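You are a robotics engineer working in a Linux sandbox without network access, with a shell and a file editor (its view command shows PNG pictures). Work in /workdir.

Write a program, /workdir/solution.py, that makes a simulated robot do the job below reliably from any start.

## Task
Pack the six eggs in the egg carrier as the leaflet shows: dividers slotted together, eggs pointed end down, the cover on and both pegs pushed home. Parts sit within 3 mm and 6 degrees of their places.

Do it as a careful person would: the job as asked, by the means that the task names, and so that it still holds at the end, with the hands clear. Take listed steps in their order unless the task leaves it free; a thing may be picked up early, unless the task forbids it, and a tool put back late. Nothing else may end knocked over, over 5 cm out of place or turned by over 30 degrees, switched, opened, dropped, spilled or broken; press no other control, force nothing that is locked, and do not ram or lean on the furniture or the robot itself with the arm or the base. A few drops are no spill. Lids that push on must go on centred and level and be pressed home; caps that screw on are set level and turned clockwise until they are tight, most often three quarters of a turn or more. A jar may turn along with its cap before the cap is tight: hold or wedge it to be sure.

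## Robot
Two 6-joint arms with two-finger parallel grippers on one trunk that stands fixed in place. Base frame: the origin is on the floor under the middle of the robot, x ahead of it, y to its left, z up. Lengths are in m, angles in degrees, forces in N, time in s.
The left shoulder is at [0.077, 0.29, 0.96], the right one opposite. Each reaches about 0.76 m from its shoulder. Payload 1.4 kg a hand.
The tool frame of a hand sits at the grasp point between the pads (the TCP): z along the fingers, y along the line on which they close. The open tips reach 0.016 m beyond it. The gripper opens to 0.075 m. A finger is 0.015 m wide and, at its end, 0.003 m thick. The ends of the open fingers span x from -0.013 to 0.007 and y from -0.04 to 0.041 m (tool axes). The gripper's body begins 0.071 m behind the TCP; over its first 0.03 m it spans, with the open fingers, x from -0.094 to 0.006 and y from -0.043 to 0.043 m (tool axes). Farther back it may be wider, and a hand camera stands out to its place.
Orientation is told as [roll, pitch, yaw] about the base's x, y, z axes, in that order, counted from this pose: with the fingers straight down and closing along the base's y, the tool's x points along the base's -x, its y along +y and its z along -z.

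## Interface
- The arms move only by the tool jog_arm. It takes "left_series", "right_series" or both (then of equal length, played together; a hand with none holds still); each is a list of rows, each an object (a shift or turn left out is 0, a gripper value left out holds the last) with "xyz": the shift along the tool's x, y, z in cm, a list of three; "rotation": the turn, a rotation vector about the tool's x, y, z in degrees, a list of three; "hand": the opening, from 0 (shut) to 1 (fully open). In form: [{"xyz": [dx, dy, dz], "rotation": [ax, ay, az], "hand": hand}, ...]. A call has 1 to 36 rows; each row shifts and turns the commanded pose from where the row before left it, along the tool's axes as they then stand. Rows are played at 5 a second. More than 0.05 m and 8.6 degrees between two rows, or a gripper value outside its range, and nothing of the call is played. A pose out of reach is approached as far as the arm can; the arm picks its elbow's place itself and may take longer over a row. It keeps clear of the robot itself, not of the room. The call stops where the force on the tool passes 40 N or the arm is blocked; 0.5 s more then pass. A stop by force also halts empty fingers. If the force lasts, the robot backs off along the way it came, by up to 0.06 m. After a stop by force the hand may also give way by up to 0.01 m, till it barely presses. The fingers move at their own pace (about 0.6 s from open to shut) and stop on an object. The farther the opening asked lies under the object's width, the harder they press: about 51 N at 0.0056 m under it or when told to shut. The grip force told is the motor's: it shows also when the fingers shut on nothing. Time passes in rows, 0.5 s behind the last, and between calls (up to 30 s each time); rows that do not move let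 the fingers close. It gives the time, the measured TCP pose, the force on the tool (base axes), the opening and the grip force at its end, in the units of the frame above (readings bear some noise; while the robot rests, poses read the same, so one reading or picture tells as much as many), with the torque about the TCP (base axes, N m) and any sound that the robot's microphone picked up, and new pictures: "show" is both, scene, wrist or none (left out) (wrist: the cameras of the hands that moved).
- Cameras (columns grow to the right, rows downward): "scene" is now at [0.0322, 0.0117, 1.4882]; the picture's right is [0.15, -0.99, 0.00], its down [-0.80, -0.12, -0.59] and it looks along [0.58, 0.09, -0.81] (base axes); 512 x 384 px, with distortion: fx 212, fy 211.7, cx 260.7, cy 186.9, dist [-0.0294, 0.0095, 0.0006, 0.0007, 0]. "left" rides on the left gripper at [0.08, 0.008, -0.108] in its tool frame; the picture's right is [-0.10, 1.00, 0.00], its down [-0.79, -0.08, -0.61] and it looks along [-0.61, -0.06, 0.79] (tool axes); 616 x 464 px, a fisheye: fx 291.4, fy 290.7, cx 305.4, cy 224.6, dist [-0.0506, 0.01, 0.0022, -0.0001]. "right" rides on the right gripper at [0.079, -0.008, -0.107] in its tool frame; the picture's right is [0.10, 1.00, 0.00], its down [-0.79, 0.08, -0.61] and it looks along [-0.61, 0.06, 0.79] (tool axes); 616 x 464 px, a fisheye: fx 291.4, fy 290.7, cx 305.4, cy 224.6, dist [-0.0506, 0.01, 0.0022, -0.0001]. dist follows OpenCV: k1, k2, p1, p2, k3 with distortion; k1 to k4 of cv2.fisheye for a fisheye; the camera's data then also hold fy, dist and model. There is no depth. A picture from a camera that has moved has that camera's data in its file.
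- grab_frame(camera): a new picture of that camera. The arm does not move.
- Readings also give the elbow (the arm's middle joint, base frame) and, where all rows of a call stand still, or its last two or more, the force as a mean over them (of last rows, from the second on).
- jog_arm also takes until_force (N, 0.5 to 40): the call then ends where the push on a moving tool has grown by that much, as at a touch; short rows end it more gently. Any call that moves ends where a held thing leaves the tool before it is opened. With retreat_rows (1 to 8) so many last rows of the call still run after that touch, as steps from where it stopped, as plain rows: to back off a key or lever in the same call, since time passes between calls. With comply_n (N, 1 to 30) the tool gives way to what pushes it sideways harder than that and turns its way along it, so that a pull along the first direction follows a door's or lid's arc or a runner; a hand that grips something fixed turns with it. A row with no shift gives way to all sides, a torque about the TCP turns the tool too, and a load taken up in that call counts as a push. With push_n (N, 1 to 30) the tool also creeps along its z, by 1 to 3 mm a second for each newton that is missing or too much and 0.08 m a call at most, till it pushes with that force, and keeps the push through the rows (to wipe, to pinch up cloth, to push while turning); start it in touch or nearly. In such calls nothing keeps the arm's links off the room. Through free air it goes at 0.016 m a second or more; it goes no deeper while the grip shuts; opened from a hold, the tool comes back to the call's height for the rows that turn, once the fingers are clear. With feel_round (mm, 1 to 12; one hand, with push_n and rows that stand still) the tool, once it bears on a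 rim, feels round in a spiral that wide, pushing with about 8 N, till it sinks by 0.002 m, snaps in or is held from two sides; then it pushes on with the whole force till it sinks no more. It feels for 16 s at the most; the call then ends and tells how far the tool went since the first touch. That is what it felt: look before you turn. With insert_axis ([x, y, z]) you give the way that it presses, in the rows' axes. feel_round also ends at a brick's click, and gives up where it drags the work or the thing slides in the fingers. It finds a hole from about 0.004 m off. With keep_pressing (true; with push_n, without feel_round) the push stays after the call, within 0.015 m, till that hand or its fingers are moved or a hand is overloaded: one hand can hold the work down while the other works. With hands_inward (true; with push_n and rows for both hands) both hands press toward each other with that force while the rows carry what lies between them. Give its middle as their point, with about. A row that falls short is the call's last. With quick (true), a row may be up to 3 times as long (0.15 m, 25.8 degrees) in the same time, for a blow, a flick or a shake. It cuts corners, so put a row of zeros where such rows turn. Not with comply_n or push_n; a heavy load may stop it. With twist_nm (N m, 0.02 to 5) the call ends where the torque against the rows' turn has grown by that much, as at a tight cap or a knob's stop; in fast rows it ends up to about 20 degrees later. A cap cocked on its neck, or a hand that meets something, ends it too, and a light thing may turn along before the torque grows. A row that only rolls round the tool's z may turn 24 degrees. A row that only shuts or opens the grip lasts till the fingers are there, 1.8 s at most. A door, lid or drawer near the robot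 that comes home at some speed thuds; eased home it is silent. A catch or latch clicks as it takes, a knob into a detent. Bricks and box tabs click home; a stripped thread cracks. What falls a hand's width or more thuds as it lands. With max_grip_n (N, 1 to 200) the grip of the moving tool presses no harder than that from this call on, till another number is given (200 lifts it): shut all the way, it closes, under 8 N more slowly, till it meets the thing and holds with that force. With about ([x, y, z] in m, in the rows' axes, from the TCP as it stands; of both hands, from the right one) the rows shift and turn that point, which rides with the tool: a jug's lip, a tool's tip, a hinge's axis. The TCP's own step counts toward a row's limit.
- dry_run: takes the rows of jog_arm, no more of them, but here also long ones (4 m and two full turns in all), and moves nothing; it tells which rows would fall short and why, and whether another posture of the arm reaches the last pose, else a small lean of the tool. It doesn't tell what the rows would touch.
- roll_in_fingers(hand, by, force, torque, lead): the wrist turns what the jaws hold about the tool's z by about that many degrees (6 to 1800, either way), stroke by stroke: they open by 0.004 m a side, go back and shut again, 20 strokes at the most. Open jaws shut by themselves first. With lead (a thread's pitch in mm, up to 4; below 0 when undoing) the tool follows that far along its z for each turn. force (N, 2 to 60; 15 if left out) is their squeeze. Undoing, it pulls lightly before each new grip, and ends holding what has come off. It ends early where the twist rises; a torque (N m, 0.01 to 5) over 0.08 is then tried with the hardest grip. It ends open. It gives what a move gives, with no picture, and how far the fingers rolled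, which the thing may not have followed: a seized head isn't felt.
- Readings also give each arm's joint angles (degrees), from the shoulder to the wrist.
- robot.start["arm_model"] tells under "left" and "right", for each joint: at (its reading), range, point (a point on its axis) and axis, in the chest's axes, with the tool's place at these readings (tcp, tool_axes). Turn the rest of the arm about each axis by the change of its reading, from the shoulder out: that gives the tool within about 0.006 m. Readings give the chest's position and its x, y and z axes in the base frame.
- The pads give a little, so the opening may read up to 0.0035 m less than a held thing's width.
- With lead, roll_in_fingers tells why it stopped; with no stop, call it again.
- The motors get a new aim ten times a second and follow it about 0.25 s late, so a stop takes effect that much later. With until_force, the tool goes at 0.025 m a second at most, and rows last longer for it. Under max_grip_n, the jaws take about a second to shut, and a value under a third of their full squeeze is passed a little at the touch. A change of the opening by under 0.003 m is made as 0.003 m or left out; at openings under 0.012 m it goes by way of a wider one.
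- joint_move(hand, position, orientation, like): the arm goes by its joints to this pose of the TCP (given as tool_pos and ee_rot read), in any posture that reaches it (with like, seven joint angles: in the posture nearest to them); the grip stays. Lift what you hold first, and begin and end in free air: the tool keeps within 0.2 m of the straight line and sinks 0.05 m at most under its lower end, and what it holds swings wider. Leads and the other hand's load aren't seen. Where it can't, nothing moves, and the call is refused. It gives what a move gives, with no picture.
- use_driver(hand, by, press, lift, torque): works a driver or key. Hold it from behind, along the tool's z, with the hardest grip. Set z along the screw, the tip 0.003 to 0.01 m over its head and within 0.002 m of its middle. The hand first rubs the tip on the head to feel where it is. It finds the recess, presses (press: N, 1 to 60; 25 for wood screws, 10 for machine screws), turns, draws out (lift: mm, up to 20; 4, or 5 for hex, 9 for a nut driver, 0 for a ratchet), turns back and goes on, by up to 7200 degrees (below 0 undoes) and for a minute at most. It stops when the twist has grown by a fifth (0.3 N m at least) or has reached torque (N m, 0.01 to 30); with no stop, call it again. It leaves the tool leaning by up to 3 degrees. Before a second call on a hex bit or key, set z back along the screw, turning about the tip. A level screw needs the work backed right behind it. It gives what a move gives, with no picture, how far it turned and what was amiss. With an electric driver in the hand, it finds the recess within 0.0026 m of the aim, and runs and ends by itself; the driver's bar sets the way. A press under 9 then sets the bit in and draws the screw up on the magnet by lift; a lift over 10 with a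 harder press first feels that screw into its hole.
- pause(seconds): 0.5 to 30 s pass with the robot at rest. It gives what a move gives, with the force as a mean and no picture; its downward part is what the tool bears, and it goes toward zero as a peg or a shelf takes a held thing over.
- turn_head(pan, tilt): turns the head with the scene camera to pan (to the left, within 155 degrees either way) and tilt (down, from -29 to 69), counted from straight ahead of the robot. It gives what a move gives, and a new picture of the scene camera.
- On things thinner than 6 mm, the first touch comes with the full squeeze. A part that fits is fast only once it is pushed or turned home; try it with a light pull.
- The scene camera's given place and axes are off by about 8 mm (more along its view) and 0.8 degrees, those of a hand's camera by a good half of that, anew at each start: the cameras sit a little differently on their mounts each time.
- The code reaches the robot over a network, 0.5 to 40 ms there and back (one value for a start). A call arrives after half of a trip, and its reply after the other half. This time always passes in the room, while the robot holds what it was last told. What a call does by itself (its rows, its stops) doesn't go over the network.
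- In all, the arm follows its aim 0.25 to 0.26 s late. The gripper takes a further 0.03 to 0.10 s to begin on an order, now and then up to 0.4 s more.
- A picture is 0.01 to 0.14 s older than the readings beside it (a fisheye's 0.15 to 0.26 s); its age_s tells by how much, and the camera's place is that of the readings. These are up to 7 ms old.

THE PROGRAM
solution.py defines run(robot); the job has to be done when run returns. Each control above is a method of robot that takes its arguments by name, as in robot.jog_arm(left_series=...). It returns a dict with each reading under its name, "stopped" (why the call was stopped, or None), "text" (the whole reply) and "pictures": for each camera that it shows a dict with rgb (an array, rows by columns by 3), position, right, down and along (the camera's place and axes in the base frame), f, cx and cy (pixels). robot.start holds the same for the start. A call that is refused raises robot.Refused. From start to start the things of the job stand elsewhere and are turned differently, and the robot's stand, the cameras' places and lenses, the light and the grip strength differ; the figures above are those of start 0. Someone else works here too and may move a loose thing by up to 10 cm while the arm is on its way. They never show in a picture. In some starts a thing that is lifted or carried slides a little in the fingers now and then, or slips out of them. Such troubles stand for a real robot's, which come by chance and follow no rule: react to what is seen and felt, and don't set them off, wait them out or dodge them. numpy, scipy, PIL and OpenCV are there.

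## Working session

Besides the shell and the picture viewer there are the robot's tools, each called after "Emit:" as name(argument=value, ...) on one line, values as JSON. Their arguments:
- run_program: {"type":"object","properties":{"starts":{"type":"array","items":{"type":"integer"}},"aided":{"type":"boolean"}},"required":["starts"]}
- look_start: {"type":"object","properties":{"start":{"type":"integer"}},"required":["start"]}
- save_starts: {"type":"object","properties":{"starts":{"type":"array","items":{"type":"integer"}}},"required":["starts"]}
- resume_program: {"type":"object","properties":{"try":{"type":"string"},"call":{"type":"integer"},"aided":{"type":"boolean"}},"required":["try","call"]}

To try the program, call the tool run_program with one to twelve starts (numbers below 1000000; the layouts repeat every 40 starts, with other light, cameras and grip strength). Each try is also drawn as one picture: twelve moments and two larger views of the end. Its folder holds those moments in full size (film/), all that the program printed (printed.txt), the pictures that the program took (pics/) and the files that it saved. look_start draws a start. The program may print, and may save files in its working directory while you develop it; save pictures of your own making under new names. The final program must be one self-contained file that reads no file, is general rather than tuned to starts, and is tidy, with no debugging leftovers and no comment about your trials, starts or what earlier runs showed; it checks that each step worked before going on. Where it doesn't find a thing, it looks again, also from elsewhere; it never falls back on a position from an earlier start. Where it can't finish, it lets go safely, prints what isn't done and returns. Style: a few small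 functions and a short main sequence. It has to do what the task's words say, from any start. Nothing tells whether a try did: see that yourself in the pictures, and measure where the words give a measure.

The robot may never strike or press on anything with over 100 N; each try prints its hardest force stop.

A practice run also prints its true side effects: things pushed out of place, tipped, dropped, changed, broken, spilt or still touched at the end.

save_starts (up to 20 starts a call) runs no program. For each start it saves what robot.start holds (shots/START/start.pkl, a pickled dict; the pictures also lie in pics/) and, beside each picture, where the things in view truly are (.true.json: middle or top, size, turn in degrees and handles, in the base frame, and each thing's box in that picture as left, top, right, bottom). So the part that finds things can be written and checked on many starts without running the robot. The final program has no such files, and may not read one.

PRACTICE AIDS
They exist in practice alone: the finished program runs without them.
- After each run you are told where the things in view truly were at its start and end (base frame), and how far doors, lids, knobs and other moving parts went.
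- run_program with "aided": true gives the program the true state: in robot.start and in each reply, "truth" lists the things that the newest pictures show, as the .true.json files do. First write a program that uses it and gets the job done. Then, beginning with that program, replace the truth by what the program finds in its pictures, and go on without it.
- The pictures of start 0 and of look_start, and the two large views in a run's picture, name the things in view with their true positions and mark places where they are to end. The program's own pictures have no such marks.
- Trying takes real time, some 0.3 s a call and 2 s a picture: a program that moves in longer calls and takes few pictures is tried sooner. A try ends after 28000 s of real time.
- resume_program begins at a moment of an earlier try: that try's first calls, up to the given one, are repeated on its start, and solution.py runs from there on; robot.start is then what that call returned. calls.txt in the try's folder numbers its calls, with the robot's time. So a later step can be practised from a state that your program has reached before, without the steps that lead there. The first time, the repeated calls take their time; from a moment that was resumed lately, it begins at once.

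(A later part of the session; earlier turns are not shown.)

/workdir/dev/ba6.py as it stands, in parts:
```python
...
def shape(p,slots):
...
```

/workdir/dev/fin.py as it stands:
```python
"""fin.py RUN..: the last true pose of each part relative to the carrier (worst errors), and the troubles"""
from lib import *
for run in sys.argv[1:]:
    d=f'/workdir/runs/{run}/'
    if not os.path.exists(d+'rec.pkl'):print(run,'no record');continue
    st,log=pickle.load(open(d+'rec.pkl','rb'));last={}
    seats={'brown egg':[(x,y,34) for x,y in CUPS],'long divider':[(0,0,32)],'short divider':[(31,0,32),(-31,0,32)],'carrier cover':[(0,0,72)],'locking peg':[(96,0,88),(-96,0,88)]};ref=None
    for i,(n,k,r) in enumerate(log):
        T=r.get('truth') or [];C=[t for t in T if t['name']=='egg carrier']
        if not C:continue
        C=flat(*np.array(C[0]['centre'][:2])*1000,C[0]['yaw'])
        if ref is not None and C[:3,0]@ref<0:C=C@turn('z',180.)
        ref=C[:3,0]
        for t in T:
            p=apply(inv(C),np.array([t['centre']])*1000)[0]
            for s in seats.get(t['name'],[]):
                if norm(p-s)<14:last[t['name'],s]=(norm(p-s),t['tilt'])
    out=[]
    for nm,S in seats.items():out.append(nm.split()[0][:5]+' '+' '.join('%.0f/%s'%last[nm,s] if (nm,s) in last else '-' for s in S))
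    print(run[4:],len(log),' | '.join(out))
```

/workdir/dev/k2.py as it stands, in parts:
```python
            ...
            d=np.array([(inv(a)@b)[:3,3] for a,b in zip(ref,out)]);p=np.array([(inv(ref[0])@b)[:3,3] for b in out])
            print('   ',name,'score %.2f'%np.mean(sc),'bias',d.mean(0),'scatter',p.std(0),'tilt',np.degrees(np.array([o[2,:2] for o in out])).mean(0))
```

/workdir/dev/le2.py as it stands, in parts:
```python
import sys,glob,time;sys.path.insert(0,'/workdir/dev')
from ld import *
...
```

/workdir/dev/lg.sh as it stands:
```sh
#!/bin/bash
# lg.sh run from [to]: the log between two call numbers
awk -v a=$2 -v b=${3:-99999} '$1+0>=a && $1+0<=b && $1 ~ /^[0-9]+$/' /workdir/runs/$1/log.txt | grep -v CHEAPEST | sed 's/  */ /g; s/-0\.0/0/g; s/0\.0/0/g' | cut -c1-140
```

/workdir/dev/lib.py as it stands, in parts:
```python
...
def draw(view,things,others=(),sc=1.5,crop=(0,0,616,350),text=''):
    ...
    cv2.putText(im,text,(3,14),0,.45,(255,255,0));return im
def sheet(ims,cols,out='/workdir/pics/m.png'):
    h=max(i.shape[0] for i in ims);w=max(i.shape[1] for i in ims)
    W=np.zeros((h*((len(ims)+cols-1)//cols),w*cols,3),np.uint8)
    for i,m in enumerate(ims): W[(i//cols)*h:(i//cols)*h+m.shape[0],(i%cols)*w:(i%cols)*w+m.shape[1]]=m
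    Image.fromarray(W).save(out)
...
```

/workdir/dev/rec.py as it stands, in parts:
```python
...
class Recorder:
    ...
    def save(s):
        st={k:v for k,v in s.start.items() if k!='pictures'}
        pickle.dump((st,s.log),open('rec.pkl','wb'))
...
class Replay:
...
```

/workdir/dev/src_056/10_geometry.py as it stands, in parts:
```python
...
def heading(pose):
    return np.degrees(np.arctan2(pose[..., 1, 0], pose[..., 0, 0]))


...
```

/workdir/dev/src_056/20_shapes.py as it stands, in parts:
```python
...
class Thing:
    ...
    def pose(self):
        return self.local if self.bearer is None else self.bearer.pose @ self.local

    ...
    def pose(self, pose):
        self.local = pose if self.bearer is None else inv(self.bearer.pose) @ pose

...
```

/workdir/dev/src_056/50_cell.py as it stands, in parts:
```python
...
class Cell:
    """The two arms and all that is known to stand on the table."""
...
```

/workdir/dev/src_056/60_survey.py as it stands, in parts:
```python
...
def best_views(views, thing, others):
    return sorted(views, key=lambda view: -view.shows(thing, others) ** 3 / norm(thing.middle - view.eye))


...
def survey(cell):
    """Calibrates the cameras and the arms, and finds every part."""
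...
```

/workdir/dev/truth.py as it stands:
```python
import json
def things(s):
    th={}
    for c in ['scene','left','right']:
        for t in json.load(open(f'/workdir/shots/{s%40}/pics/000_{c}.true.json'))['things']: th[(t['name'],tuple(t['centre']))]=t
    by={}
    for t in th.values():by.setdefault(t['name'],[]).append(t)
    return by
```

Emit:
run_program(starts=[115,116,117,118,119,120,121,122,123,124,125,126], aided=true)

```text
start 115: the program ran to its end; ended at 1452 s after 1478 calls; force stops 0; side effects: none; picture: runs/060_start115/film.png
truly, at the start (base frame, m): egg carrier middle [0.392, 0.09, 0.791], turned 159.0 degrees; long divider middle [0.46, 0.39, 0.76], turned -90.0 degrees; short divider middle [0.51, 0.39, 0.76], turned -90.0 degrees; short divider middle [0.56, 0.39, 0.76], turned -90.0 degrees; brown egg middle [0.297, -0.125, 0.774], turned -90.0 degrees; brown egg middle [0.372, -0.125, 0.774], turned -90.0 degrees; brown egg middle [0.297, -0.2, 0.774], turned -90.0 degrees; brown egg middle [0.372, -0.2, 0.774], turned -90.0 degrees; brown egg middle [0.47, -0.333, 0.768], turned -14.0 degrees; brown egg middle [0.495, -0.215, 0.768], turned 180.0 degrees; carrier cover middle [0.33, 0.49, 0.768], turned -103.0 degrees; locking peg middle [0.542, -0.142, 0.75], turned 175.0 degrees; locking peg middle [0.568, -0.205, 0.75], turned 13.0 degrees
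truly, at the end (base frame, m): egg carrier middle [0.338, 0.036, 0.791], turned 89.0 degrees; carrier cover middle [0.337, 0.037, 0.812], turned 89.0 degrees; locking peg middle [0.336, -0.06, 0.828], turned -91.0 degrees; locking peg middle [0.339, 0.132, 0.828], turned 90.0 degrees
125 divider 1 of 3 / inspect : the carrier is not where it was
cpu 179

start 116: the program ran to its end; ended at 1488 s after 1469 calls; force stops 0; side effects: none; picture: runs/060_start116/film.png
truly, at the start (base frame, m): egg carrier middle [0.479, 0.021, 0.791], turned 36.0 degrees; long divider middle [0.56, 0.34, 0.76], turned -90.0 degrees; short divider middle [0.61, 0.34, 0.76], turned -90.0 degrees; short divider middle [0.66, 0.34, 0.76], turned -90.0 degrees; brown egg middle [0.397, -0.175, 0.774], turned -90.0 degrees; brown egg middle [0.472, -0.175, 0.774], turned -90.0 degrees; brown egg middle [0.397, -0.25, 0.774], turned -90.0 degrees; brown egg middle [0.472, -0.25, 0.774], turned -90.0 degrees; brown egg middle [0.397, -0.325, 0.774], turned -90.0 degrees; brown egg middle [0.472, -0.325, 0.774], turned -90.0 degrees; carrier cover middle [0.406, 0.319, 0.768], turned -93.0 degrees; locking peg middle [0.709, -0.185, 0.75], turned 180.0 degrees; locking peg middle [0.586, -0.18, 0.75], turned -129.0 degrees
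truly, at the end (base frame, m): egg carrier middle [0.34, -0.001, 0.791], turned 90.0 degrees; carrier cover middle [0.34, -0.001, 0.812], turned 90.0 degrees; locking peg middle [0.339, 0.095, 0.828], turned 90.0 degrees; locking peg middle [0.339, -0.097, 0.828], turned -90.0 degrees
cpu 191

start 117: the program ran to its end; ended at 479 s after 346 calls; force stops 0; side effects: none; picture: runs/060_start117/film.png
truly, at the start (base frame, m): egg carrier middle [0.542, 0.169, 0.791], turned 7.0 degrees; long divider middle [0.56, 0.44, 0.76], turned -90.0 degrees; short divider middle [0.61, 0.44, 0.76], turned -90.0 degrees; short divider middle [0.66, 0.44, 0.76], turned -90.0 degrees; brown egg middle [0.397, -0.075, 0.774], turned -90.0 degrees; brown egg middle [0.472, -0.075, 0.774], turned -90.0 degrees; brown egg middle [0.397, -0.15, 0.774], turned -90.0 degrees; brown egg middle [0.472, -0.15, 0.774], turned -90.0 degrees; brown egg middle [0.397, -0.225, 0.774], turned -90.0 degrees; brown egg middle [0.472, -0.225, 0.774], turned -90.0 degrees; carrier cover middle [0.426, 0.483, 0.768], turned -100.0 degrees; locking peg middle [0.651, 0.027, 0.75], turned -79.0 degrees; locking peg middle [0.622, -0.169, 0.75], turned -35.0 degrees
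truly, at the end (base frame, m): egg carrier middle [0.337, 0.25, 0.791], turned 65.0 degrees; long divider middle [0.561, 0.44, 0.76], turned -90.0 degrees; short divider middle [0.61, 0.44, 0.76], turned -90.0 degrees; short divider middle [0.66, 0.44, 0.76], turned -90.0 degrees; brown egg middle [0.397, -0.075, 0.774], turned -90.0 degrees; brown egg middle [0.472, -0.075, 0.774], turned -90.0 degrees; brown egg middle [0.397, -0.15, 0.774], turned -90.0 degrees; brown egg middle [0.472, -0.15, 0.774], turned -90.0 degrees; brown egg middle [0.397, -0.225, 0.774], turned -90.0 degrees; brown egg middle [0.472, -0.225, 0.774], turned -90.0 degrees; carrier cover middle [0.426, 0.483, 0.768], turned -100.0 degrees; locking peg middle [0.651, 0.027, 0.75], turned -79.0 degrees; locking peg middle [0.622, -0.169, 0.75], turned -35.0 degrees
136 divider 1 of 3 / travel : no clear way for the right arm
145 divider 1 of 3 / travel : no clear way for the right arm
155 divider 1 of 3 / travel : no clear way for the right arm
212 divider 1 of 3 / travel : no clear way for the right arm
222 divider 1 of 3 / travel : no clear way for the right arm
232 divider 1 of 3 / travel : no clear way for the right arm
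299 divider 1 of 3 / travel : no clear way for the right arm
309 divider 1 of 3 / travel : no clear way for the right arm
NOT DONE divider 1 of 3 no clear way for the right arm
cpu 79

start 118: the program ran to its end; ended at 1446 s after 1441 calls; force stops 0; side effects: none; picture: runs/060_start118/film.png
truly, at the start (base frame, m): egg carrier middle [0.51, 0.234, 0.791], turned -138.0 degrees; long divider middle [0.46, 0.49, 0.76], turned -90.0 degrees; short divider middle [0.51, 0.49, 0.76], turned -90.0 degrees; short divider middle [0.56, 0.49, 0.76], turned -90.0 degrees; brown egg middle [0.297, -0.025, 0.774], turned -90.0 degrees; brown egg middle [0.489, 0.05, 0.768], turned -159.0 degrees; brown egg middle [0.297, -0.1, 0.774], turned -90.0 degrees; brown egg middle [0.372, -0.1, 0.774], turned -90.0 degrees; brown egg middle [0.297, -0.175, 0.774], turned -90.0 degrees; brown egg middle [0.372, -0.175, 0.774], turned -90.0 degrees; carrier cover middle [0.326, 0.528, 0.768], turned -79.0 degrees; locking peg middle [0.599, 0.007, 0.75], turned -72.0 degrees; locking peg middle [0.478, -0.171, 0.75], turned 16.0 degrees; leaflet middle [0.782, 0.24, 0.873], turned -85.0 degrees
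truly, at the end (base frame, m): egg carrier middle [0.338, 0.139, 0.791], turned -90.0 degrees; carrier cover middle [0.339, 0.138, 0.812], turned 90.0 degrees; locking peg middle [0.337, 0.235, 0.828], turned 90.0 degrees; locking peg middle [0.338, 0.043, 0.828], turned -90.0 degrees
cpu 181

start 119: the program ran to its end; ended at 1492 s after 1513 calls; force stops 0; side effects: none; picture: runs/060_start119/film.png
truly, at the start (base frame, m): egg carrier middle [0.452, 0.174, 0.791], turned 89.0 degrees; long divider middle [0.46, 0.44, 0.76], turned -90.0 degrees; short divider middle [0.51, 0.44, 0.76], turned -90.0 degrees; short divider middle [0.56, 0.44, 0.76], turned -90.0 degrees; brown egg middle [0.297, -0.075, 0.774], turned -90.0 degrees; brown egg middle [0.372, -0.075, 0.774], turned -90.0 degrees; brown egg middle [0.297, -0.15, 0.774], turned -90.0 degrees; brown egg middle [0.372, -0.15, 0.774], turned -90.0 degrees; brown egg middle [0.284, -0.317, 0.768], turned -69.0 degrees; brown egg middle [0.372, -0.225, 0.774], turned -90.0 degrees; carrier cover middle [0.338, 0.476, 0.768], turned -100.0 degrees; locking peg middle [0.478, -0.059, 0.75], turned -142.0 degrees; locking peg middle [0.631, -0.167, 0.75], turned -90.0 degrees
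truly, at the end (base frame, m): egg carrier middle [0.336, 0.093, 0.791], turned 91.0 degrees; carrier cover middle [0.335, 0.095, 0.812], turned 91.0 degrees; locking peg middle [0.337, -0.003, 0.828], turned -89.0 degrees; locking peg middle [0.335, 0.189, 0.828], turned 91.0 degrees
527 egg 1 of 6 / inspect : the egg is not where it was
cpu 202

start 120: the program ran to its end; ended at 1708 s after 1786 calls; force stops 0; side effects: none; picture: runs/060_start120/film.png
truly, at the start (base frame, m): egg carrier middle [0.507, 0.103, 0.791], turned 50.0 degrees; long divider middle [0.56, 0.39, 0.76], turned -90.0 degrees; short divider middle [0.61, 0.39, 0.76], turned -90.0 degrees; short divider middle [0.66, 0.39, 0.76], turned -90.0 degrees; brown egg middle [0.397, -0.125, 0.774], turned -90.0 degrees; brown egg middle [0.472, -0.125, 0.774], turned -90.0 degrees; brown egg middle [0.397, -0.2, 0.774], turned -90.0 degrees; brown egg middle [0.472, -0.2, 0.774], turned -90.0 degrees; brown egg middle [0.397, -0.275, 0.774], turned -90.0 degrees; brown egg middle [0.472, -0.275, 0.774], turned -90.0 degrees; carrier cover middle [0.416, 0.412, 0.768], turned -94.0 degrees; locking peg middle [0.74, -0.022, 0.75], turned -47.0 degrees; locking peg middle [0.579, -0.261, 0.75], turned -110.0 degrees
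truly, at the end (base frame, m): egg carrier middle [0.335, 0.03, 0.791], turned 90.0 degrees; carrier cover middle [0.335, 0.03, 0.812], turned 91.0 degrees; locking peg middle [0.334, 0.126, 0.828], turned 91.0 degrees; locking peg middle [0.335, -0.066, 0.828], turned -90.0 degrees
1052 leaning [4.3]
cpu 207

start 121: the program ran to its end; ended at 1436 s after 1482 calls; force stops 0; side effects: none; picture: runs/060_start121/film.png
truly, at the start (base frame, m): egg carrier middle [0.532, 0.185, 0.791], turned -123.0 degrees; long divider middle [0.51, 0.49, 0.76], turned -90.0 degrees; short divider middle [0.56, 0.49, 0.76], turned -90.0 degrees; short divider middle [0.61, 0.49, 0.76], turned -90.0 degrees; brown egg middle [0.347, -0.025, 0.774], turned -90.0 degrees; brown egg middle [0.534, -0.038, 0.768], turned 23.0 degrees; brown egg middle [0.347, -0.1, 0.774], turned -90.0 degrees; brown egg middle [0.422, -0.1, 0.774], turned -90.0 degrees; brown egg middle [0.412, -0.253, 0.768], turned -151.0 degrees; brown egg middle [0.422, -0.175, 0.774], turned -90.0 degrees; carrier cover middle [0.389, 0.484, 0.768], turned 80.0 degrees; locking peg middle [0.617, -0.01, 0.75], turned 119.0 degrees; locking peg middle [0.517, -0.19, 0.75], turned -58.0 degrees
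truly, at the end (base frame, m): egg carrier middle [0.339, 0.136, 0.791], turned -90.0 degrees; brown egg middle [0.308, 0.074, 0.774], turned -55.0 degrees; carrier cover middle [0.338, 0.136, 0.812], turned -90.0 degrees; locking peg middle [0.338, 0.232, 0.828], turned 90.0 degrees; locking peg middle [0.339, 0.04, 0.828], turned -90.0 degrees
cpu 183

start 122: the program ran to its end; ended at 1601 s after 1591 calls; force stops 0; side effects: none; picture: runs/060_start122/film.png
truly, at the start (base frame, m): egg carrier middle [0.479, 0.166, 0.791], turned -172.0 degrees; long divider middle [0.46, 0.44, 0.76], turned -90.0 degrees; short divider middle [0.51, 0.44, 0.76], turned -90.0 degrees; short divider middle [0.56, 0.44, 0.76], turned -90.0 degrees; brown egg middle [0.297, -0.075, 0.774], turned -90.0 degrees; brown egg middle [0.517, 0.012, 0.768], turned 145.0 degrees; brown egg middle [0.297, -0.15, 0.774], turned -90.0 degrees; brown egg middle [0.372, -0.15, 0.774], turned -90.0 degrees; brown egg middle [0.297, -0.225, 0.774], turned -90.0 degrees; brown egg middle [0.372, -0.225, 0.774], turned -90.0 degrees; carrier cover middle [0.319, 0.429, 0.768], turned -111.0 degrees; locking peg middle [0.496, -0.078, 0.75], turned 77.0 degrees; locking peg middle [0.475, -0.248, 0.75], turned -75.0 degrees; leaflet middle [0.742, 0.047, 0.873], turned -98.0 degrees
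truly, at the end (base frame, m): egg carrier middle [0.335, 0.095, 0.791], turned 91.0 degrees; carrier cover middle [0.334, 0.096, 0.812], turned 91.0 degrees; locking peg middle [0.333, 0.191, 0.828], turned 91.0 degrees; locking peg middle [0.336, -0.001, 0.828], turned -89.0 degrees
1093 leaning [6.0]
cpu 235

start 123: the program ran to its end; ended at 1376 s after 1396 calls; force stops 0; side effects: none; picture: runs/060_start123/film.png
truly, at the start (base frame, m): egg carrier middle [0.399, -0.029, 0.791], turned -21.0 degrees; long divider middle [0.46, 0.29, 0.76], turned -90.0 degrees; short divider middle [0.51, 0.29, 0.76], turned -90.0 degrees; short divider middle [0.56, 0.29, 0.76], turned -90.0 degrees; brown egg middle [0.297, -0.225, 0.774], turned -90.0 degrees; brown egg middle [0.372, -0.225, 0.774], turned -90.0 degrees; brown egg middle [0.297, -0.3, 0.774], turned -90.0 degrees; brown egg middle [0.372, -0.3, 0.774], turned -90.0 degrees; brown egg middle [0.297, -0.375, 0.774], turned -90.0 degrees; brown egg middle [0.372, -0.375, 0.774], turned -90.0 degrees; carrier cover middle [0.315, 0.404, 0.768], turned -104.0 degrees; locking peg middle [0.587, -0.15, 0.75], turned 50.0 degrees; locking peg middle [0.448, -0.393, 0.75], turned -95.0 degrees
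truly, at the end (base frame, m): egg carrier middle [0.336, 0.001, 0.791], turned -89.0 degrees; carrier cover middle [0.335, 0.001, 0.812], turned 91.0 degrees; locking peg middle [0.335, 0.097, 0.828], turned 91.0 degrees; locking peg middle [0.336, -0.095, 0.828], turned -89.0 degrees
cpu 174

start 124: the program ran to its end; ended at 1431 s after 1482 calls; force stops 0; side effects: none; picture: runs/060_start124/film.png
truly, at the start (base frame, m): egg carrier middle [0.553, 0.156, 0.791], turned -52.0 degrees; long divider middle [0.56, 0.44, 0.76], turned -90.0 degrees; short divider middle [0.61, 0.44, 0.76], turned -90.0 degrees; short divider middle [0.66, 0.44, 0.76], turned -90.0 degrees; brown egg middle [0.397, -0.075, 0.774], turned -90.0 degrees; brown egg middle [0.472, -0.075, 0.774], turned -90.0 degrees; brown egg middle [0.397, -0.15, 0.774], turned -90.0 degrees; brown egg middle [0.472, -0.15, 0.774], turned -90.0 degrees; brown egg middle [0.397, -0.225, 0.774], turned -90.0 degrees; brown egg middle [0.472, -0.225, 0.774], turned -90.0 degrees; carrier cover middle [0.411, 0.432, 0.768], turned 85.0 degrees; locking peg middle [0.653, -0.041, 0.75], turned -86.0 degrees; locking peg middle [0.614, -0.177, 0.75], turned -70.0 degrees
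truly, at the end (base frame, m): egg carrier middle [0.34, 0.095, 0.791], turned -89.0 degrees; carrier cover middle [0.341, 0.095, 0.812], turned -88.0 degrees; locking peg middle [0.337, 0.191, 0.828], turned 91.0 degrees; locking peg middle [0.342, -0.001, 0.828], turned -89.0 degrees
960 egg 5 of 6 / inspect : the egg is not where it was
cpu 219

start 125: the program ran to its end; ended at 1564 s after 1633 calls; force stops 0; side effects: none; picture: runs/060_start125/film.png
truly, at the start (base frame, m): egg carrier middle [0.494, 0.03, 0.791], turned 169.0 degrees; long divider middle [0.56, 0.34, 0.76], turned -90.0 degrees; short divider middle [0.61, 0.34, 0.76], turned -90.0 degrees; short divider middle [0.66, 0.34, 0.76], turned -90.0 degrees; brown egg middle [0.397, -0.175, 0.774], turned -90.0 degrees; brown egg middle [0.472, -0.175, 0.774], turned -90.0 degrees; brown egg middle [0.397, -0.25, 0.774], turned -90.0 degrees; brown egg middle [0.472, -0.25, 0.774], turned -90.0 degrees; brown egg middle [0.56, -0.407, 0.768], turned 106.0 degrees; brown egg middle [0.472, -0.325, 0.774], turned -90.0 degrees; carrier cover middle [0.443, 0.294, 0.768], turned -93.0 degrees; locking peg middle [0.543, -0.101, 0.75], turned 73.0 degrees; locking peg middle [0.588, -0.234, 0.75], turned -88.0 degrees
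truly, at the end (base frame, m): egg carrier middle [0.336, 0.001, 0.791], turned 91.0 degrees; carrier cover middle [0.337, 0.0, 0.812], turned 91.0 degrees; locking peg middle [0.334, 0.097, 0.828], turned 91.0 degrees; locking peg middle [0.339, -0.095, 0.828], turned -89.0 degrees
cpu 212

start 126: the program ran to its end; ended at 1589 s after 1525 calls; force stops 0; side effects: none; picture: runs/060_start126/film.png
truly, at the start (base frame, m): egg carrier middle [0.554, 0.059, 0.791], turned -145.0 degrees; long divider middle [0.56, 0.39, 0.76], turned -90.0 degrees; short divider middle [0.61, 0.39, 0.76], turned -90.0 degrees; short divider middle [0.66, 0.39, 0.76], turned -90.0 degrees; brown egg middle [0.397, -0.125, 0.774], turned -90.0 degrees; brown egg middle [0.472, -0.125, 0.774], turned -90.0 degrees; brown egg middle [0.397, -0.2, 0.774], turned -90.0 degrees; brown egg middle [0.472, -0.2, 0.774], turned -90.0 degrees; brown egg middle [0.397, -0.275, 0.774], turned -90.0 degrees; brown egg middle [0.472, -0.275, 0.774], turned -90.0 degrees; carrier cover middle [0.437, 0.427, 0.768], turned -100.0 degrees; locking peg middle [0.563, -0.133, 0.75], turned -105.0 degrees; locking peg middle [0.564, -0.266, 0.75], turned 135.0 degrees
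truly, at the end (base frame, m): egg carrier middle [0.338, 0.03, 0.791], turned -91.0 degrees; carrier cover middle [0.338, 0.028, 0.812], turned 89.0 degrees; locking peg middle [0.34, 0.126, 0.828], turned 89.0 degrees; locking peg middle [0.336, -0.068, 0.828], turned -91.0 degrees
cpu 256
```

```bash
cd /workdir; python3 dev/fin.py $(ls runs | grep ^060); dev/lg.sh 060_start117 0 160 | cut -c1-150
```

```text
start115 1478 brown 1/4 0/1 1/0 0/0 1/0 0/1 | long 1/0 | short 1/0 1/0 | carri 1/0 | locki 1/0 0/0
start116 1469 brown 0/1 0/0 0/3 0/1 0/0 0/0 | long 1/0 | short 0/0 0/0 | carri 0/0 | locki 1/0 1/0
start117 346 brown - - - - - - | long - | short - - | carri - | locki - -
start118 1441 brown 0/0 0/0 0/0 0/0 1/0 1/1 | long 1/0 | short 1/0 1/0 | carri 1/0 | locki 0/0 1/0
start119 1513 brown 0/0 1/1 0/0 1/2 1/1 1/1 | long 1/0 | short 1/0 1/0 | carri 2/0 | locki 1/0 1/0
start120 1786 brown 0/1 0/2 0/0 0/2 1/2 1/2 | long 0/0 | short 1/0 1/0 | carri 0/0 | locki 1/0 0/0
start121 1482 brown 0/0 1/0 0/0 1/0 0/2 1/0 | long 1/0 | short 1/0 1/0 | carri 1/0 | locki 0/0 1/0
start122 1591 brown 0/0 1/4 0/0 1/0 0/0 1/1 | long 0/0 | short 0/0 1/0 | carri 1/0 | locki 0/0 1/0
start123 1396 brown 1/0 1/0 1/1 1/0 1/1 1/0 | long 0/0 | short 1/0 1/0 | carri 1/0 | locki 2/0 1/0
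start124 1482 brown 1/0 1/0 0/0 0/1 0/1 0/0 | long 1/0 | short 0/0 1/0 | carri 1/0 | locki 0/0 1/0
start125 1633 brown 1/3 0/1 1/2 0/1 1/0 1/0 | long 0/0 | short 0/0 0/0 | carri 1/0 | locki 0/0 1/0
start126 1525 brown 1/0 0/2 1/3 0/1 1/0 0/1 | long 0/0 | short 0/0 1/0 | carri 2/0 | locki 2/0 0/0
 0 ##### finding the parts
 1 travel r [260 -320 990] q [ -5. -15. 114. 71. 1. 5.]
 2 travel l [290 420 1000] q [ 26. -4. 103. 71. -5. -26.]
 5 travel l [370 400 990] q [ 21. -5. 109. 48. -10. -18.]
 8 travel l [400 160 1000] q [-24. 2. 101. 46. 8. 12.]
 11 travel l [290 130 1000] q [-36. 2. 98. 70. 5. 25.]
 14 travel l [260 420 990] q [ 29. -8. 109. 70. -5. -29.]
 15 travel r [280 -130 1000] q [ 36. 2. 97. 73. -6. -35.]
 18 travel r [400 -110 1000] q [ 33. 6. 97. 47. -15. -24.]
 21 travel r [400 -310 990] q [ -2. -6. 112. 41. 1. 2.]
 24 travel r [290 -320 1000] q [ -5. -10. 109. 70. 1. 5.]
 27 travel r [437.9 110.6 950.4] q [ 49. 46. 50. 51. -8. -12.]
 30 travel r [464.3 79.6 950.4] q [42. 45. 52. 49. 7. 10.]
 33 travel r [260 -320 990] q [ -5. -15. 114. 71. 1. 6.]
 34 travel l [504.6 140.2 930.7] q [ -30. 41. 64. 73. 13. -101.]
 38 travel l [538.6 216.0 900.7] q [ -0. 46. 62. 70. -13. 100.]
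 40 dec[0 0 0] car[543.2 170.2 740] cov[425.8 483.8 740] tra[223.8 11.6 740] rac[613.1 441.9 740] div[563.1 441.9 748.0] div[613.1 441.9 748
 40 CHECKPOINT 1
 40 ##### bringing the carrier near
 40 APPROACH carrier
 42 travel l [445.7 160.4 890] q [-25. 38. 75. 67. -0. -59.]
 44 see l carrier 0.95 moved [-0.8 -0.2 1.8 0.1 0.2 -0.2]
 49 slide l 5 calls way [0 -1.3 -24.0] err [0 1.2 -1.5 0.3 -0.1 0.1] lead [-0.6 -1.4 -2.0]
 51 see l carrier 0.94 moved [-0.1 0.1 -0.1 0 0 0]
 58 slide l 7 calls way [0.2 0.1 -20.3] err [0.1 0 -0.4 0.2 0.1 -0.1] lead [-0.8 -1.3 -2.8]
 60 see l carrier 0.91 moved [0.2 0.6 -0.3 0 -0.1 0.1]
 62 shut l 9.9
 65 slide l 3 calls way [6.0 -27.8 -0.5] err [-0.4 2.4 0.5 0.1 0.1 -0.1] lead [0.8 -3.6 -0.4]
 67 slide l 2 calls way [1.2 -11.4 -0.5] err [-0.3 1.6 0.2 0 0 0.1] lead [0.5 -5.1 -0.7]
 68 slide l 1 calls way [-2.1 -6.5 -0.2] err [0.4 -0.7 0.8 0.2 0.1 0.3] lead [0.3 -4.7 -1.2]
 69 slide l 1 calls way [-5.9 -1.5 -0.8] err [2.4 -0.2 0.7 0 -0.1 -0.5] lead [-1.3 -4.6 -1.6]
 70 slide l 1 calls way [-11.0 0.2 -0.7] err [2.0 -0.2 0.5 -0.1 -0.1 0.3] lead [-2.6 -4.4 -1.9]
 72 slide l 2 calls way [-13.6 2.0 -0.5] err [2.2 -1.0 0.9 -0.4 -0.7 0.1] lead [-5.3 -3.8 -2.9]
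 74 slide l 2 calls way [-16.8 4.6 -0.9] err [2.8 -2.8 0.4 -0.5 -0.7 0] lead [-8.1 -0.4 -3.4]
 76 slide l 2 calls way [-20.4 8.0 -0.4] err [3.9 -2.8 0.4 -0.7 -0.8 -0.1] lead [-12.5 2.8 -3.8]
 79 slide l 3 calls way [-24.5 9.6 -0.4] err [2.8 -2.3 -0.3 -0.7 -0.6 0.1] lead [-17.2 6.4 -3.4]
 82 slide l 3 calls way [-26.3 10.5 0.3] err [-0.7 -0.8 0 -0.3 -0.5 0.2] lead [-17.3 7.6 -3.5]
 85 slide l 3 calls way [-25.9 10.4 0] err [-0.3 -1.0 -0.4 0 -0.2 0.3] lead [-17.4 9.2 -2.9]
 88 slide l 3 calls way [-29.2 12.1 0.4] err [0.6 0.6 -0.7 0 -0.1 0] lead [-16.5 8.9 -2.1]
 97 slide l 7 calls way [0 0 45.0] err [-0.2 -0.6 -0.3 0.1 0.2 0] lead [0.5 -2.7 3.4]
 99 see l carrier 0.93 moved [-1.7 -0.6 0.6 -0.2 0.5 -0.5]
 99 CHECKPOINT 2
 99 ##### divider 1 of 3
 99 APPROACH divider
 100 travel l [561.2 434.2 831.1] q [17. 64. 41. 71. 9. 72.]
 102 see l rack 0.85 moved [-2.3 2.0 2.4 0.2 -0.1 0.1]
 107 slide l 5 calls way [-1.1 4.4 -20.8] err [-0.4 -0.3 0.7 -0.1 0.2 0] lead [0.6 -0.2 3.5]
 109 see l rack 0.85 moved [-0.5 0.1 0.1 0 0 0.1]
 120 slide l 11 calls way [0.1 2.4 -22.6] err [0.4 -0.9 0.5 0.3 -0.1 -0.1] lead [1.1 -1.5 3.4]
 122 see l rack 0.88 moved [1.0 -2.5 -0.2 0 0 -0.3]
 125 slide l 3 calls way [0.5 -1.4 -0.8] err [-0.2 -0.2 -0.7 -0.1 -0.1 0.1] lead [-0.2 -2.5 -0.5]
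 127 see l rack 0.89 moved [-0.1 -0.4 -0.3 0.1 0 -0.1]
 130 slide l 2 calls way [0.3 -0.4 -4.5] err [-0.3 -0.1 0.4 -0.2 -0.3 0] lead [-0.4 -2.6 -0.5]
 132 shut l 1.6
 134 shut l 1.6
 134 PUT
 136 carry l 2 calls err [0.6 2.1 0.6 0.3 -0.1 0.5]
 136 FAILED in travel : no clear way for the right arm
 136 RECOVER
 137 shut l 1.6
 144 slide l 6 calls way [-0.5 3.4 39.7] err [0.8 0.6 0.4 -0.2 0.1 0.3] lead [1.2 -0.7 3.3]
 144 PUT
 145 carry l 1 calls err [2.1 2.3 0.8 0.1 -0.4 0.2]
 145 FAILED in travel : no clear way for the right arm
 145 RECOVER
 146 shut l 1.6
 153 slide l 6 calls way [-0.6 3.4 39.7] err [0 0.6 -0.3 0.1 0.2 0] lead [0.6 0.2 3.1]
 153 PUT
 155 carry l 2 calls err [1.2 -0.7 0.4 -0.1 -0.2 -0.3]
 155 FAILED in travel : no clear way for the right arm
 155 RECOVER
 156 shut l 1.6
```

View /workdir/runs/060_start117/film.png

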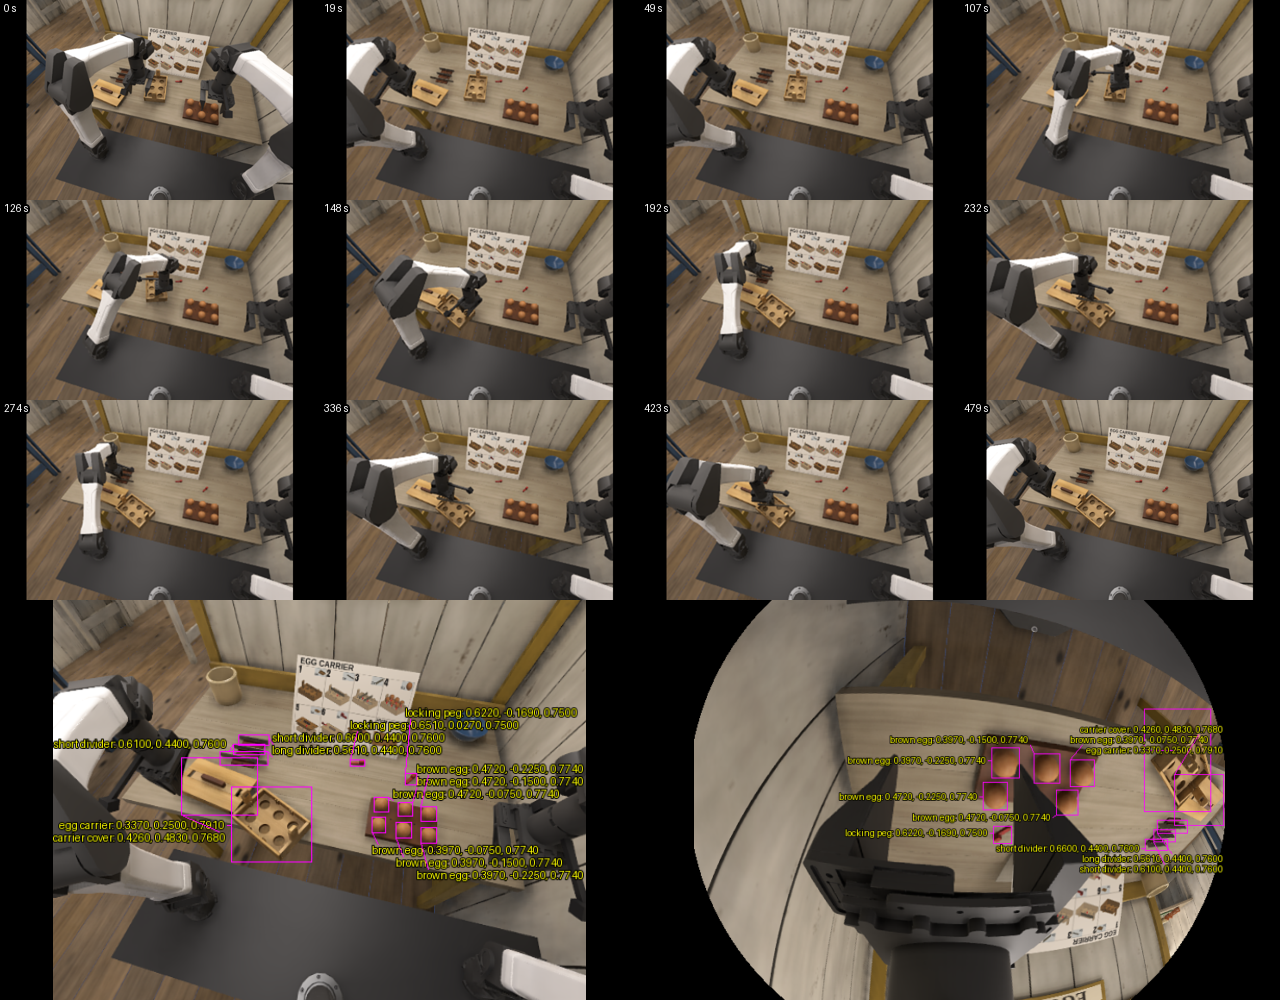

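```bash
cd /workdir; grep -n "TABLE_EDGE\|TRAY_TO_WALL" src/*.py; grep -h " dec\[" runs/060_start117/log.txt; cat > dev/sv.py <<'E'
import sys;sys.path.insert(0,'/workdir/dev')
from lib import *
import lib
from rec import Replay
run=sys.argv[1];r=Replay('/workdir/runs/'+run);cell=Cell(r)
conf=lib.confirm;IM=[]
def c2(views,thing,others,reach,slack):
    g=thing.pose[:2,3].round();s=conf(views,thing,others,reach,slack)
    if thing.name in sys.argv[2:]:
        print(thing.name,'guess',g,'->',thing.pose[:3,3].round(),'yaw %.0f'%heading(thing.pose),'score %.2f'%s,flush=True)
        for v in best_views(views,thing,others)[:2]:IM.append(draw(v,[thing],others,sc=1.0,text='%.2f'%s))
    return s
d=lib.discover
lib.discover=lambda views,name,shape,count,others=(),slack=(3.0,0.8),judge=None:d(views,name,shape,count,others,slack,judge or c2)
try:survey(cell)
except BaseException as e:print('EXC',repr(e))
while len(IM)%4:IM.append(IM[0]*0)
Image.fromarray(np.vstack([np.hstack(IM[i:i+4]) for i in range(0,len(IM),4)])).resize((1900,int(IM[0].shape[0]*len(IM)/4*1900/IM[0].shape[1]/4))).save('/workdir/pics/m.png')
E
python3 dev/sv.py 060_start117 tray
```

```text
src/10_geometry.py:13:TABLE, TABLE_EDGE = 740.0, 180.0        # the height of the table top, and the least x of its front edge
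src/20_shapes.py:121:TRAY_TO_WALL = 350.0    # the side wall stands that far to the right of the tray
src/30_vision.py:233:    score = (score - around) * ((x > TABLE_EDGE) & (x < 800 - shape.radius) & (np.abs(y - 40) < 640))
src/60_survey.py:34:        if score > 0.5 and pose[0, 3] > TABLE_EDGE and first.shows(thing, others) > 0.5:
src/60_survey.py:134:    cell.rack.shape, cell.wall = RACK, cell.tray.middle[1] - TRAY_TO_WALL
  40  dec[0.0 0.0 0.0] car[543.2 170.2 740.0] cov[425.8 483.8 740.0] tra[223.8 11.6 740.0] rac[613.1 441.9 740.0] div[563.1 441.9 748.0] div[613.1 441.9 748.0] div[663.1 441.8 748.0] egg[400.1 -226.4 742.1] egg[400.9 -72.1 739.1] egg[477.4 -150.6 741.6] egg[478.7 -74.2 740.4] egg[400.4 -149.7 741.1] egg[476.7 -226.0 740.7] peg[653.0 29.0 739.8] peg[625.3 -170.4 738.4]
tray guess [583. 442.] -> [611. 498. 740.] yaw 90 score 0.52
tray guess [ 454. -101.] -> [ 439. -153.  741.] yaw 91 score 0.68
tray guess [226.   4.] -> [223.  13. 747.] yaw 91 score 0.71
tray guess [241. 229.] -> [224. 299. 743.] yaw 90 score 0.61
tray guess [ 244. -230.] -> [ 224. -173.  746.] yaw 90 score 0.66
```

```bash
cd /workdir; sed -n 1,182p src/20_shapes.py
```

```text
# ---------------------------------------------------------------- shapes

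# Mean and spread of (log red/green, log green/blue, log green), relative to the table top.
COLOURS = {
    "wood": ((0.125, 0.22, -0.3), (0.06, 0.095, 0.9)),
    "egg": ((0.29, 0.27, -0.4), (0.07, 0.10, 0.7)),
    "red": ((0.75, 0.0, -1.0), (0.25, 0.20, 1.0)),
    "brown": ((0.27, 0.04, -1.0), (0.12, 0.11, 0.6)),
    "dark": ((0.05, -0.04, -1.1), (0.30, 0.14, 0.55)),
}


def along(line, spacing):
    """Evenly spaced points on a polyline, and its direction at each."""
    points, directions = [], []
    for a, b in zip(np.array(line[:-1], float), np.array(line[1:], float)):
        count = max(1, round(norm(b - a) / spacing))
        points.append(a + (np.arange(count)[:, None] + 0.5) / count * (b - a))
        directions.append(np.tile((b - a) / norm(b - a), (count, 1)))
    return np.concatenate(points), np.concatenate(directions)


def mirrored(items, signs=((1, 1), (1, -1), (-1, 1), (-1, -1))):
    """Polylines or boxes (pairs of corners) together with their mirror images in x and y."""
    return [np.array(item, float) * (sx, sy, 1) for item in items for sx, sy in signs]


def circle(x, y, z, radius):
    return [(x + radius * np.cos(a), y + radius * np.sin(a), z) for a in np.linspace(0, 2 * np.pi, 21)]


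def block(x, y, bottom, top):
    """The edges of one quarter of a centred box."""
    return [[(0, y, z), (x, y, z), (x, 0, z)] for z in (bottom, top)] + [[(x, y, bottom), (x, y, top)]]


class Shape:
    """A part's edges, and boxes that fill it. The origin is the middle of its underside."""

    rounding = 0.0

    def __init__(self, colour, lines, boxes, spacing=4.0, symmetry=180):
        self.colour, self.lines, self.symmetry = colour, lines, symmetry
        self.points, self.directions = map(np.concatenate, zip(*(along(line, spacing) for line in lines)))
        self.boxes = np.unique(np.sort(np.array(boxes, float), axis=1), axis=0)
        self.middle = (self.points.min(0) + self.points.max(0)) / 2
        self.radius = norm(self.points[:, :2], axis=1).max()

    def edges(self, eye):
        return self.points, self.directions


class EggShape:
    """An egg standing on its pointed end; its only edge is its outline."""

    colour, symmetry, rounding, radius, middle = "egg", 0, 21.5, 21.5, np.array([0.0, 0.0, 29.0])
    boxes = np.array([[(0.0, 0.0, 23.0), (0.0, 0.0, 34.5)]])

    def __init__(self):
        polar, around = np.arccos(np.linspace(-0.999, 0.999, 3000)), np.arange(3000) * np.pi * (3 - 5 ** 0.5)
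        self.points = self.surface(polar, around)
        normals = np.cross(self.surface(polar, around + 1e-4) - self.points,
                           self.surface(polar + 1e-4, around) - self.points)
        self.normals = normals / norm(normals, axis=1, keepdims=True)

    @staticmethod
    def surface(polar, around):
        radius = 21.45 * np.sin(polar) ** 0.87 * (1 - 0.08 * np.cos(polar))
        return np.stack([radius * np.cos(around), radius * np.sin(around), 28 * (1 - np.cos(polar))], -1)

    def edges(self, eye):
        rays = (self.points - eye) / norm(self.points - eye, axis=1, keepdims=True)
        grazing = np.abs((rays * self.normals).sum(1)) < 0.03
        return self.points[grazing], np.cross(self.normals[grazing], rays[grazing])


class PegShape(Shape):
    """A peg with its tip along x. The head's edges are rounded, so where they show depends on the eye."""

    centre, half, fillet = np.array([-16.0, 0.0, 10.0]), np.array([9.0, 7.0, 10.0]), 2.2

    def __init__(self):
        (x, y, z), inset = self.half - self.fillet, self.half - 0.3 * self.fillet
        shank = [[(-7, 6.1, height), (18, 6.1, height), (25, 3.5, height), (25, 0, height)] for height in (0, 7)]
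        lines = [line + self.centre for line in mirrored(block(x, y, -z, z))] + mirrored(shank, ((1, 1), (1, -1)))
        boxes = [(self.centre - inset, self.centre + inset), ((-8, -6, 0), (18, 6, 7)), ((18, -3.5, 0), (25, 3.5, 7))]
        super().__init__("red", lines, boxes, 2.0, 360)

    def edges(self, eye):
        outward = np.sign(self.points - self.centre) * (1 - np.abs(self.directions)) / 2 ** 0.5
        grazing = np.cross(self.directions, self.points - eye)
        grazing /= norm(grazing, axis=1, keepdims=True)
        lean = (grazing * outward).sum(1, keepdims=True)
        bulge = np.where(np.abs(lean) > 0.707, grazing * np.sign(lean), outward)
        return self.points + self.fillet * bulge * (self.points[:, :1] < -7), self.directions


def divider_shape(half):
    ends = [[(half, 1.5, z), (half, 1.5, 23.5 - z)] for z in (1.5, 3)]
    return Shape("dark", mirrored(block(half, 1.5, 0, 23.5) + ends), [((-half, -1.5, 0), (half, 1.5, 23.5))])


def rack_shape(slots):
    """The rack with dividers standing in the given slots."""
    lines = mirrored(block(44.4, 71.7, 0, 7.4)) + [circle(0, y, 8, 3) for y in (-66, 66)]
    boxes = [((-44.4, -71.7, 0), (44.4, 71.7, 7.4))]
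    for y, side in product((-50, 0, 50), (-1, 1)):
        lines += [[(-44.4, y + side * edge, 16.9), (44.4, y + side * edge, 16.9)] for edge in (3.6, 6.6)]
        boxes += [((-44.4, y + side * 3.6, 0), (44.4, y + side * 6.6, 16.9))]
    for shape, place in slots:
        lines += [apply(place, line) for line in shape.lines]
        boxes += list(apply(place, shape.boxes))
    return Shape("dark", lines, boxes, symmetry=360)


EGG_SEAT = 6.0          # the height of an egg's tip in a cup
EGG_PIVOT = 21.8        # the point over its tip that an egg turns about when it leans in a cup
SLOT_PLAY = 11.0        # how far a divider can lean in the rack
TRAY_TO_WALL = 350.0    # the side wall stands that far to the right of the tray
TRAY_CUPS = [(x, y) for x in (-75, 0, 75) for y in (-37.5, 37.5)]
CUPS = [(x, y) for x in (-62, 0, 62) for y in (-31, 31)]
CARRIER = Shape(
    "wood",
    mirrored([[(0, 69.2, 44), (102.4, 69.2, 44), (102.4, 14, 44)], [(0, 69.2, 0), (102.4, 69.2, 0), (102.4, 0, 0)],
              [(102.4, 69.2, 0), (102.4, 69.2, 44)], [(38, 62.1, 44), (93.1, 62.1, 44), (93.1, 14, 44)],
              [(38, 62, 20), (93, 62, 20), (93, 8, 20)]] + [[(0, 62.1, z), (24, 62.1, z)] for z in (20, 44)]
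             + [[(x, 14, 44), (x, 14, 96), (x, 9, 102), (x, 0, 102)] for x in (93, 103)]
             + [[(x, 0, 77.3), (x, 7, 77.3), (x, 7, 88.4), (x, 0, 88.4)] for x in (93, 103)])
    + [circle(x, y, 20, 17.5) for x, y in CUPS],
    mirrored([((-102.4, -69.2, 0), (102.4, 69.2, 20)), ((-102.4, 62, 0), (102.4, 69.2, 44)),
              ((93, -69.2, 0), (102.4, 69.2, 44)), ((93, -14, 44), (103, 14, 77.3)), ((93, 7, 44), (103, 14, 96)),
              ((93, -9, 88.4), (103, 9, 102))]))
COVER = Shape(
    "wood",
    mirrored(block(125.5, 69.2, 27, 34)
             + [[(0, 8, 55.5), (44.3, 8, 55.5), (44.3, 0, 55.5)], [(44.3, 8, 38), (44.3, 8, 53.5)],
                [(91.5, 0, 34), (91.5, 15.5, 34), (104.5, 15.5, 34), (104.5, 0, 34)],
                [(0, 68.9, 0), (102.4, 68.9, 0), (102.4, 68.9, 27)]]),
    mirrored([((-125.5, -69.2, 27), (125.5, 69.2, 34)), ((-44.3, -8, 34), (44.3, 8, 55.5)),
              ((-102.4, 62, 0), (102.4, 68.9, 27))]))
TRAY = Shape("brown", mirrored(block(110, 70, 0, 15)), [((-110, -70, 0), (110, 70, 15))])
DECK = Shape("dark", mirrored(block(163, 400, 700, 864)), [((-163, -400, 700), (163, 400, 864))])
EGG, PEG, LONG, SHORT = EggShape(), PegShape(), divider_shape(92), divider_shape(61)
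RACK_SLOTS = [(LONG, shift(0, -50, 8)), (SHORT, shift(0, 0, 8)), (SHORT, shift(0, 50, 8))]
RACK, FULL_RACK = rack_shape([]), rack_shape(RACK_SLOTS)

# Where the parts belong, relative to the carrier.
DIVIDER_SEATS = [shift(z=20.0), shift(31, 0, 20) @ turn("z", 90.0), shift(-31, 0, 20) @ turn("z", 90.0)]
EGG_SEATS = [shift(x, y, EGG_SEAT) for x, y in CUPS]
COVER_SEAT = shift(z=44.0)
PEG_SEATS = [shift(96, 0, 78) @ turn("z", 180.0), shift(-96, 0, 78)]

# With the cover on, the carrier is told by the cover's edges.
COVERED = Shape("wood", [apply(COVER_SEAT, line) for line in COVER.lines],
                [*CARRIER.boxes, *apply(COVER_SEAT, COVER.boxes), ((-93, -62.5, 20), (93, 62.5, 71))])

# A finger's outer front edge and inner rear edge in the tool frame, with y counted from its pad.
FINGER_FRONT = [(6, 3.1, 14.5), (6, 5.4, 2), (6, 7.6, -11), (6, 14.7, -28), (6, 21.4, -44)]
FINGER_REAR = [(-7.1, 0.3, 14.5), (-15.4, 0.2, 5), (-24.6, 0.6, -5), (-33.6, 1.3, -15), (-42.7, 1.9, -25)]


def finger_surface(sections):
    """Points on a stretch of finger whose cross sections are given as (z, x of the rear edge, thickness)."""
    rings = [[(6, 0, z), (6, thick, z), (rear, thick, z), (rear, 0, z)]
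             for z, rear, thick in [sections[0], *along(sections, 7.5)[0]]]
    return np.concatenate([np.r_[ring, along(ring[1:3], 9)[0], along(ring[2:], 9)[0]] for ring in rings])


BLADE = finger_surface([(15.6, -8.5, 3), (14.5, -8.5, 3.1), (2, -18.2, 5.4), (-11, -30, 7.6), (-28, -45.5, 14.7)])
HEEL = finger_surface([(-28, -46, 15.5), (-36, -55, 20), (-43, -70, 23), (-47.5, -93, 28), (-70, -93, 28)])


def finger(points, width, sign):
    return (np.asarray(points, float) + (0, width / 2, 0)) * (1, sign, 1)


def fingers(width):
    return [finger(part, width, sign) for part in (BLADE, HEEL) for sign in (1, -1)]
```

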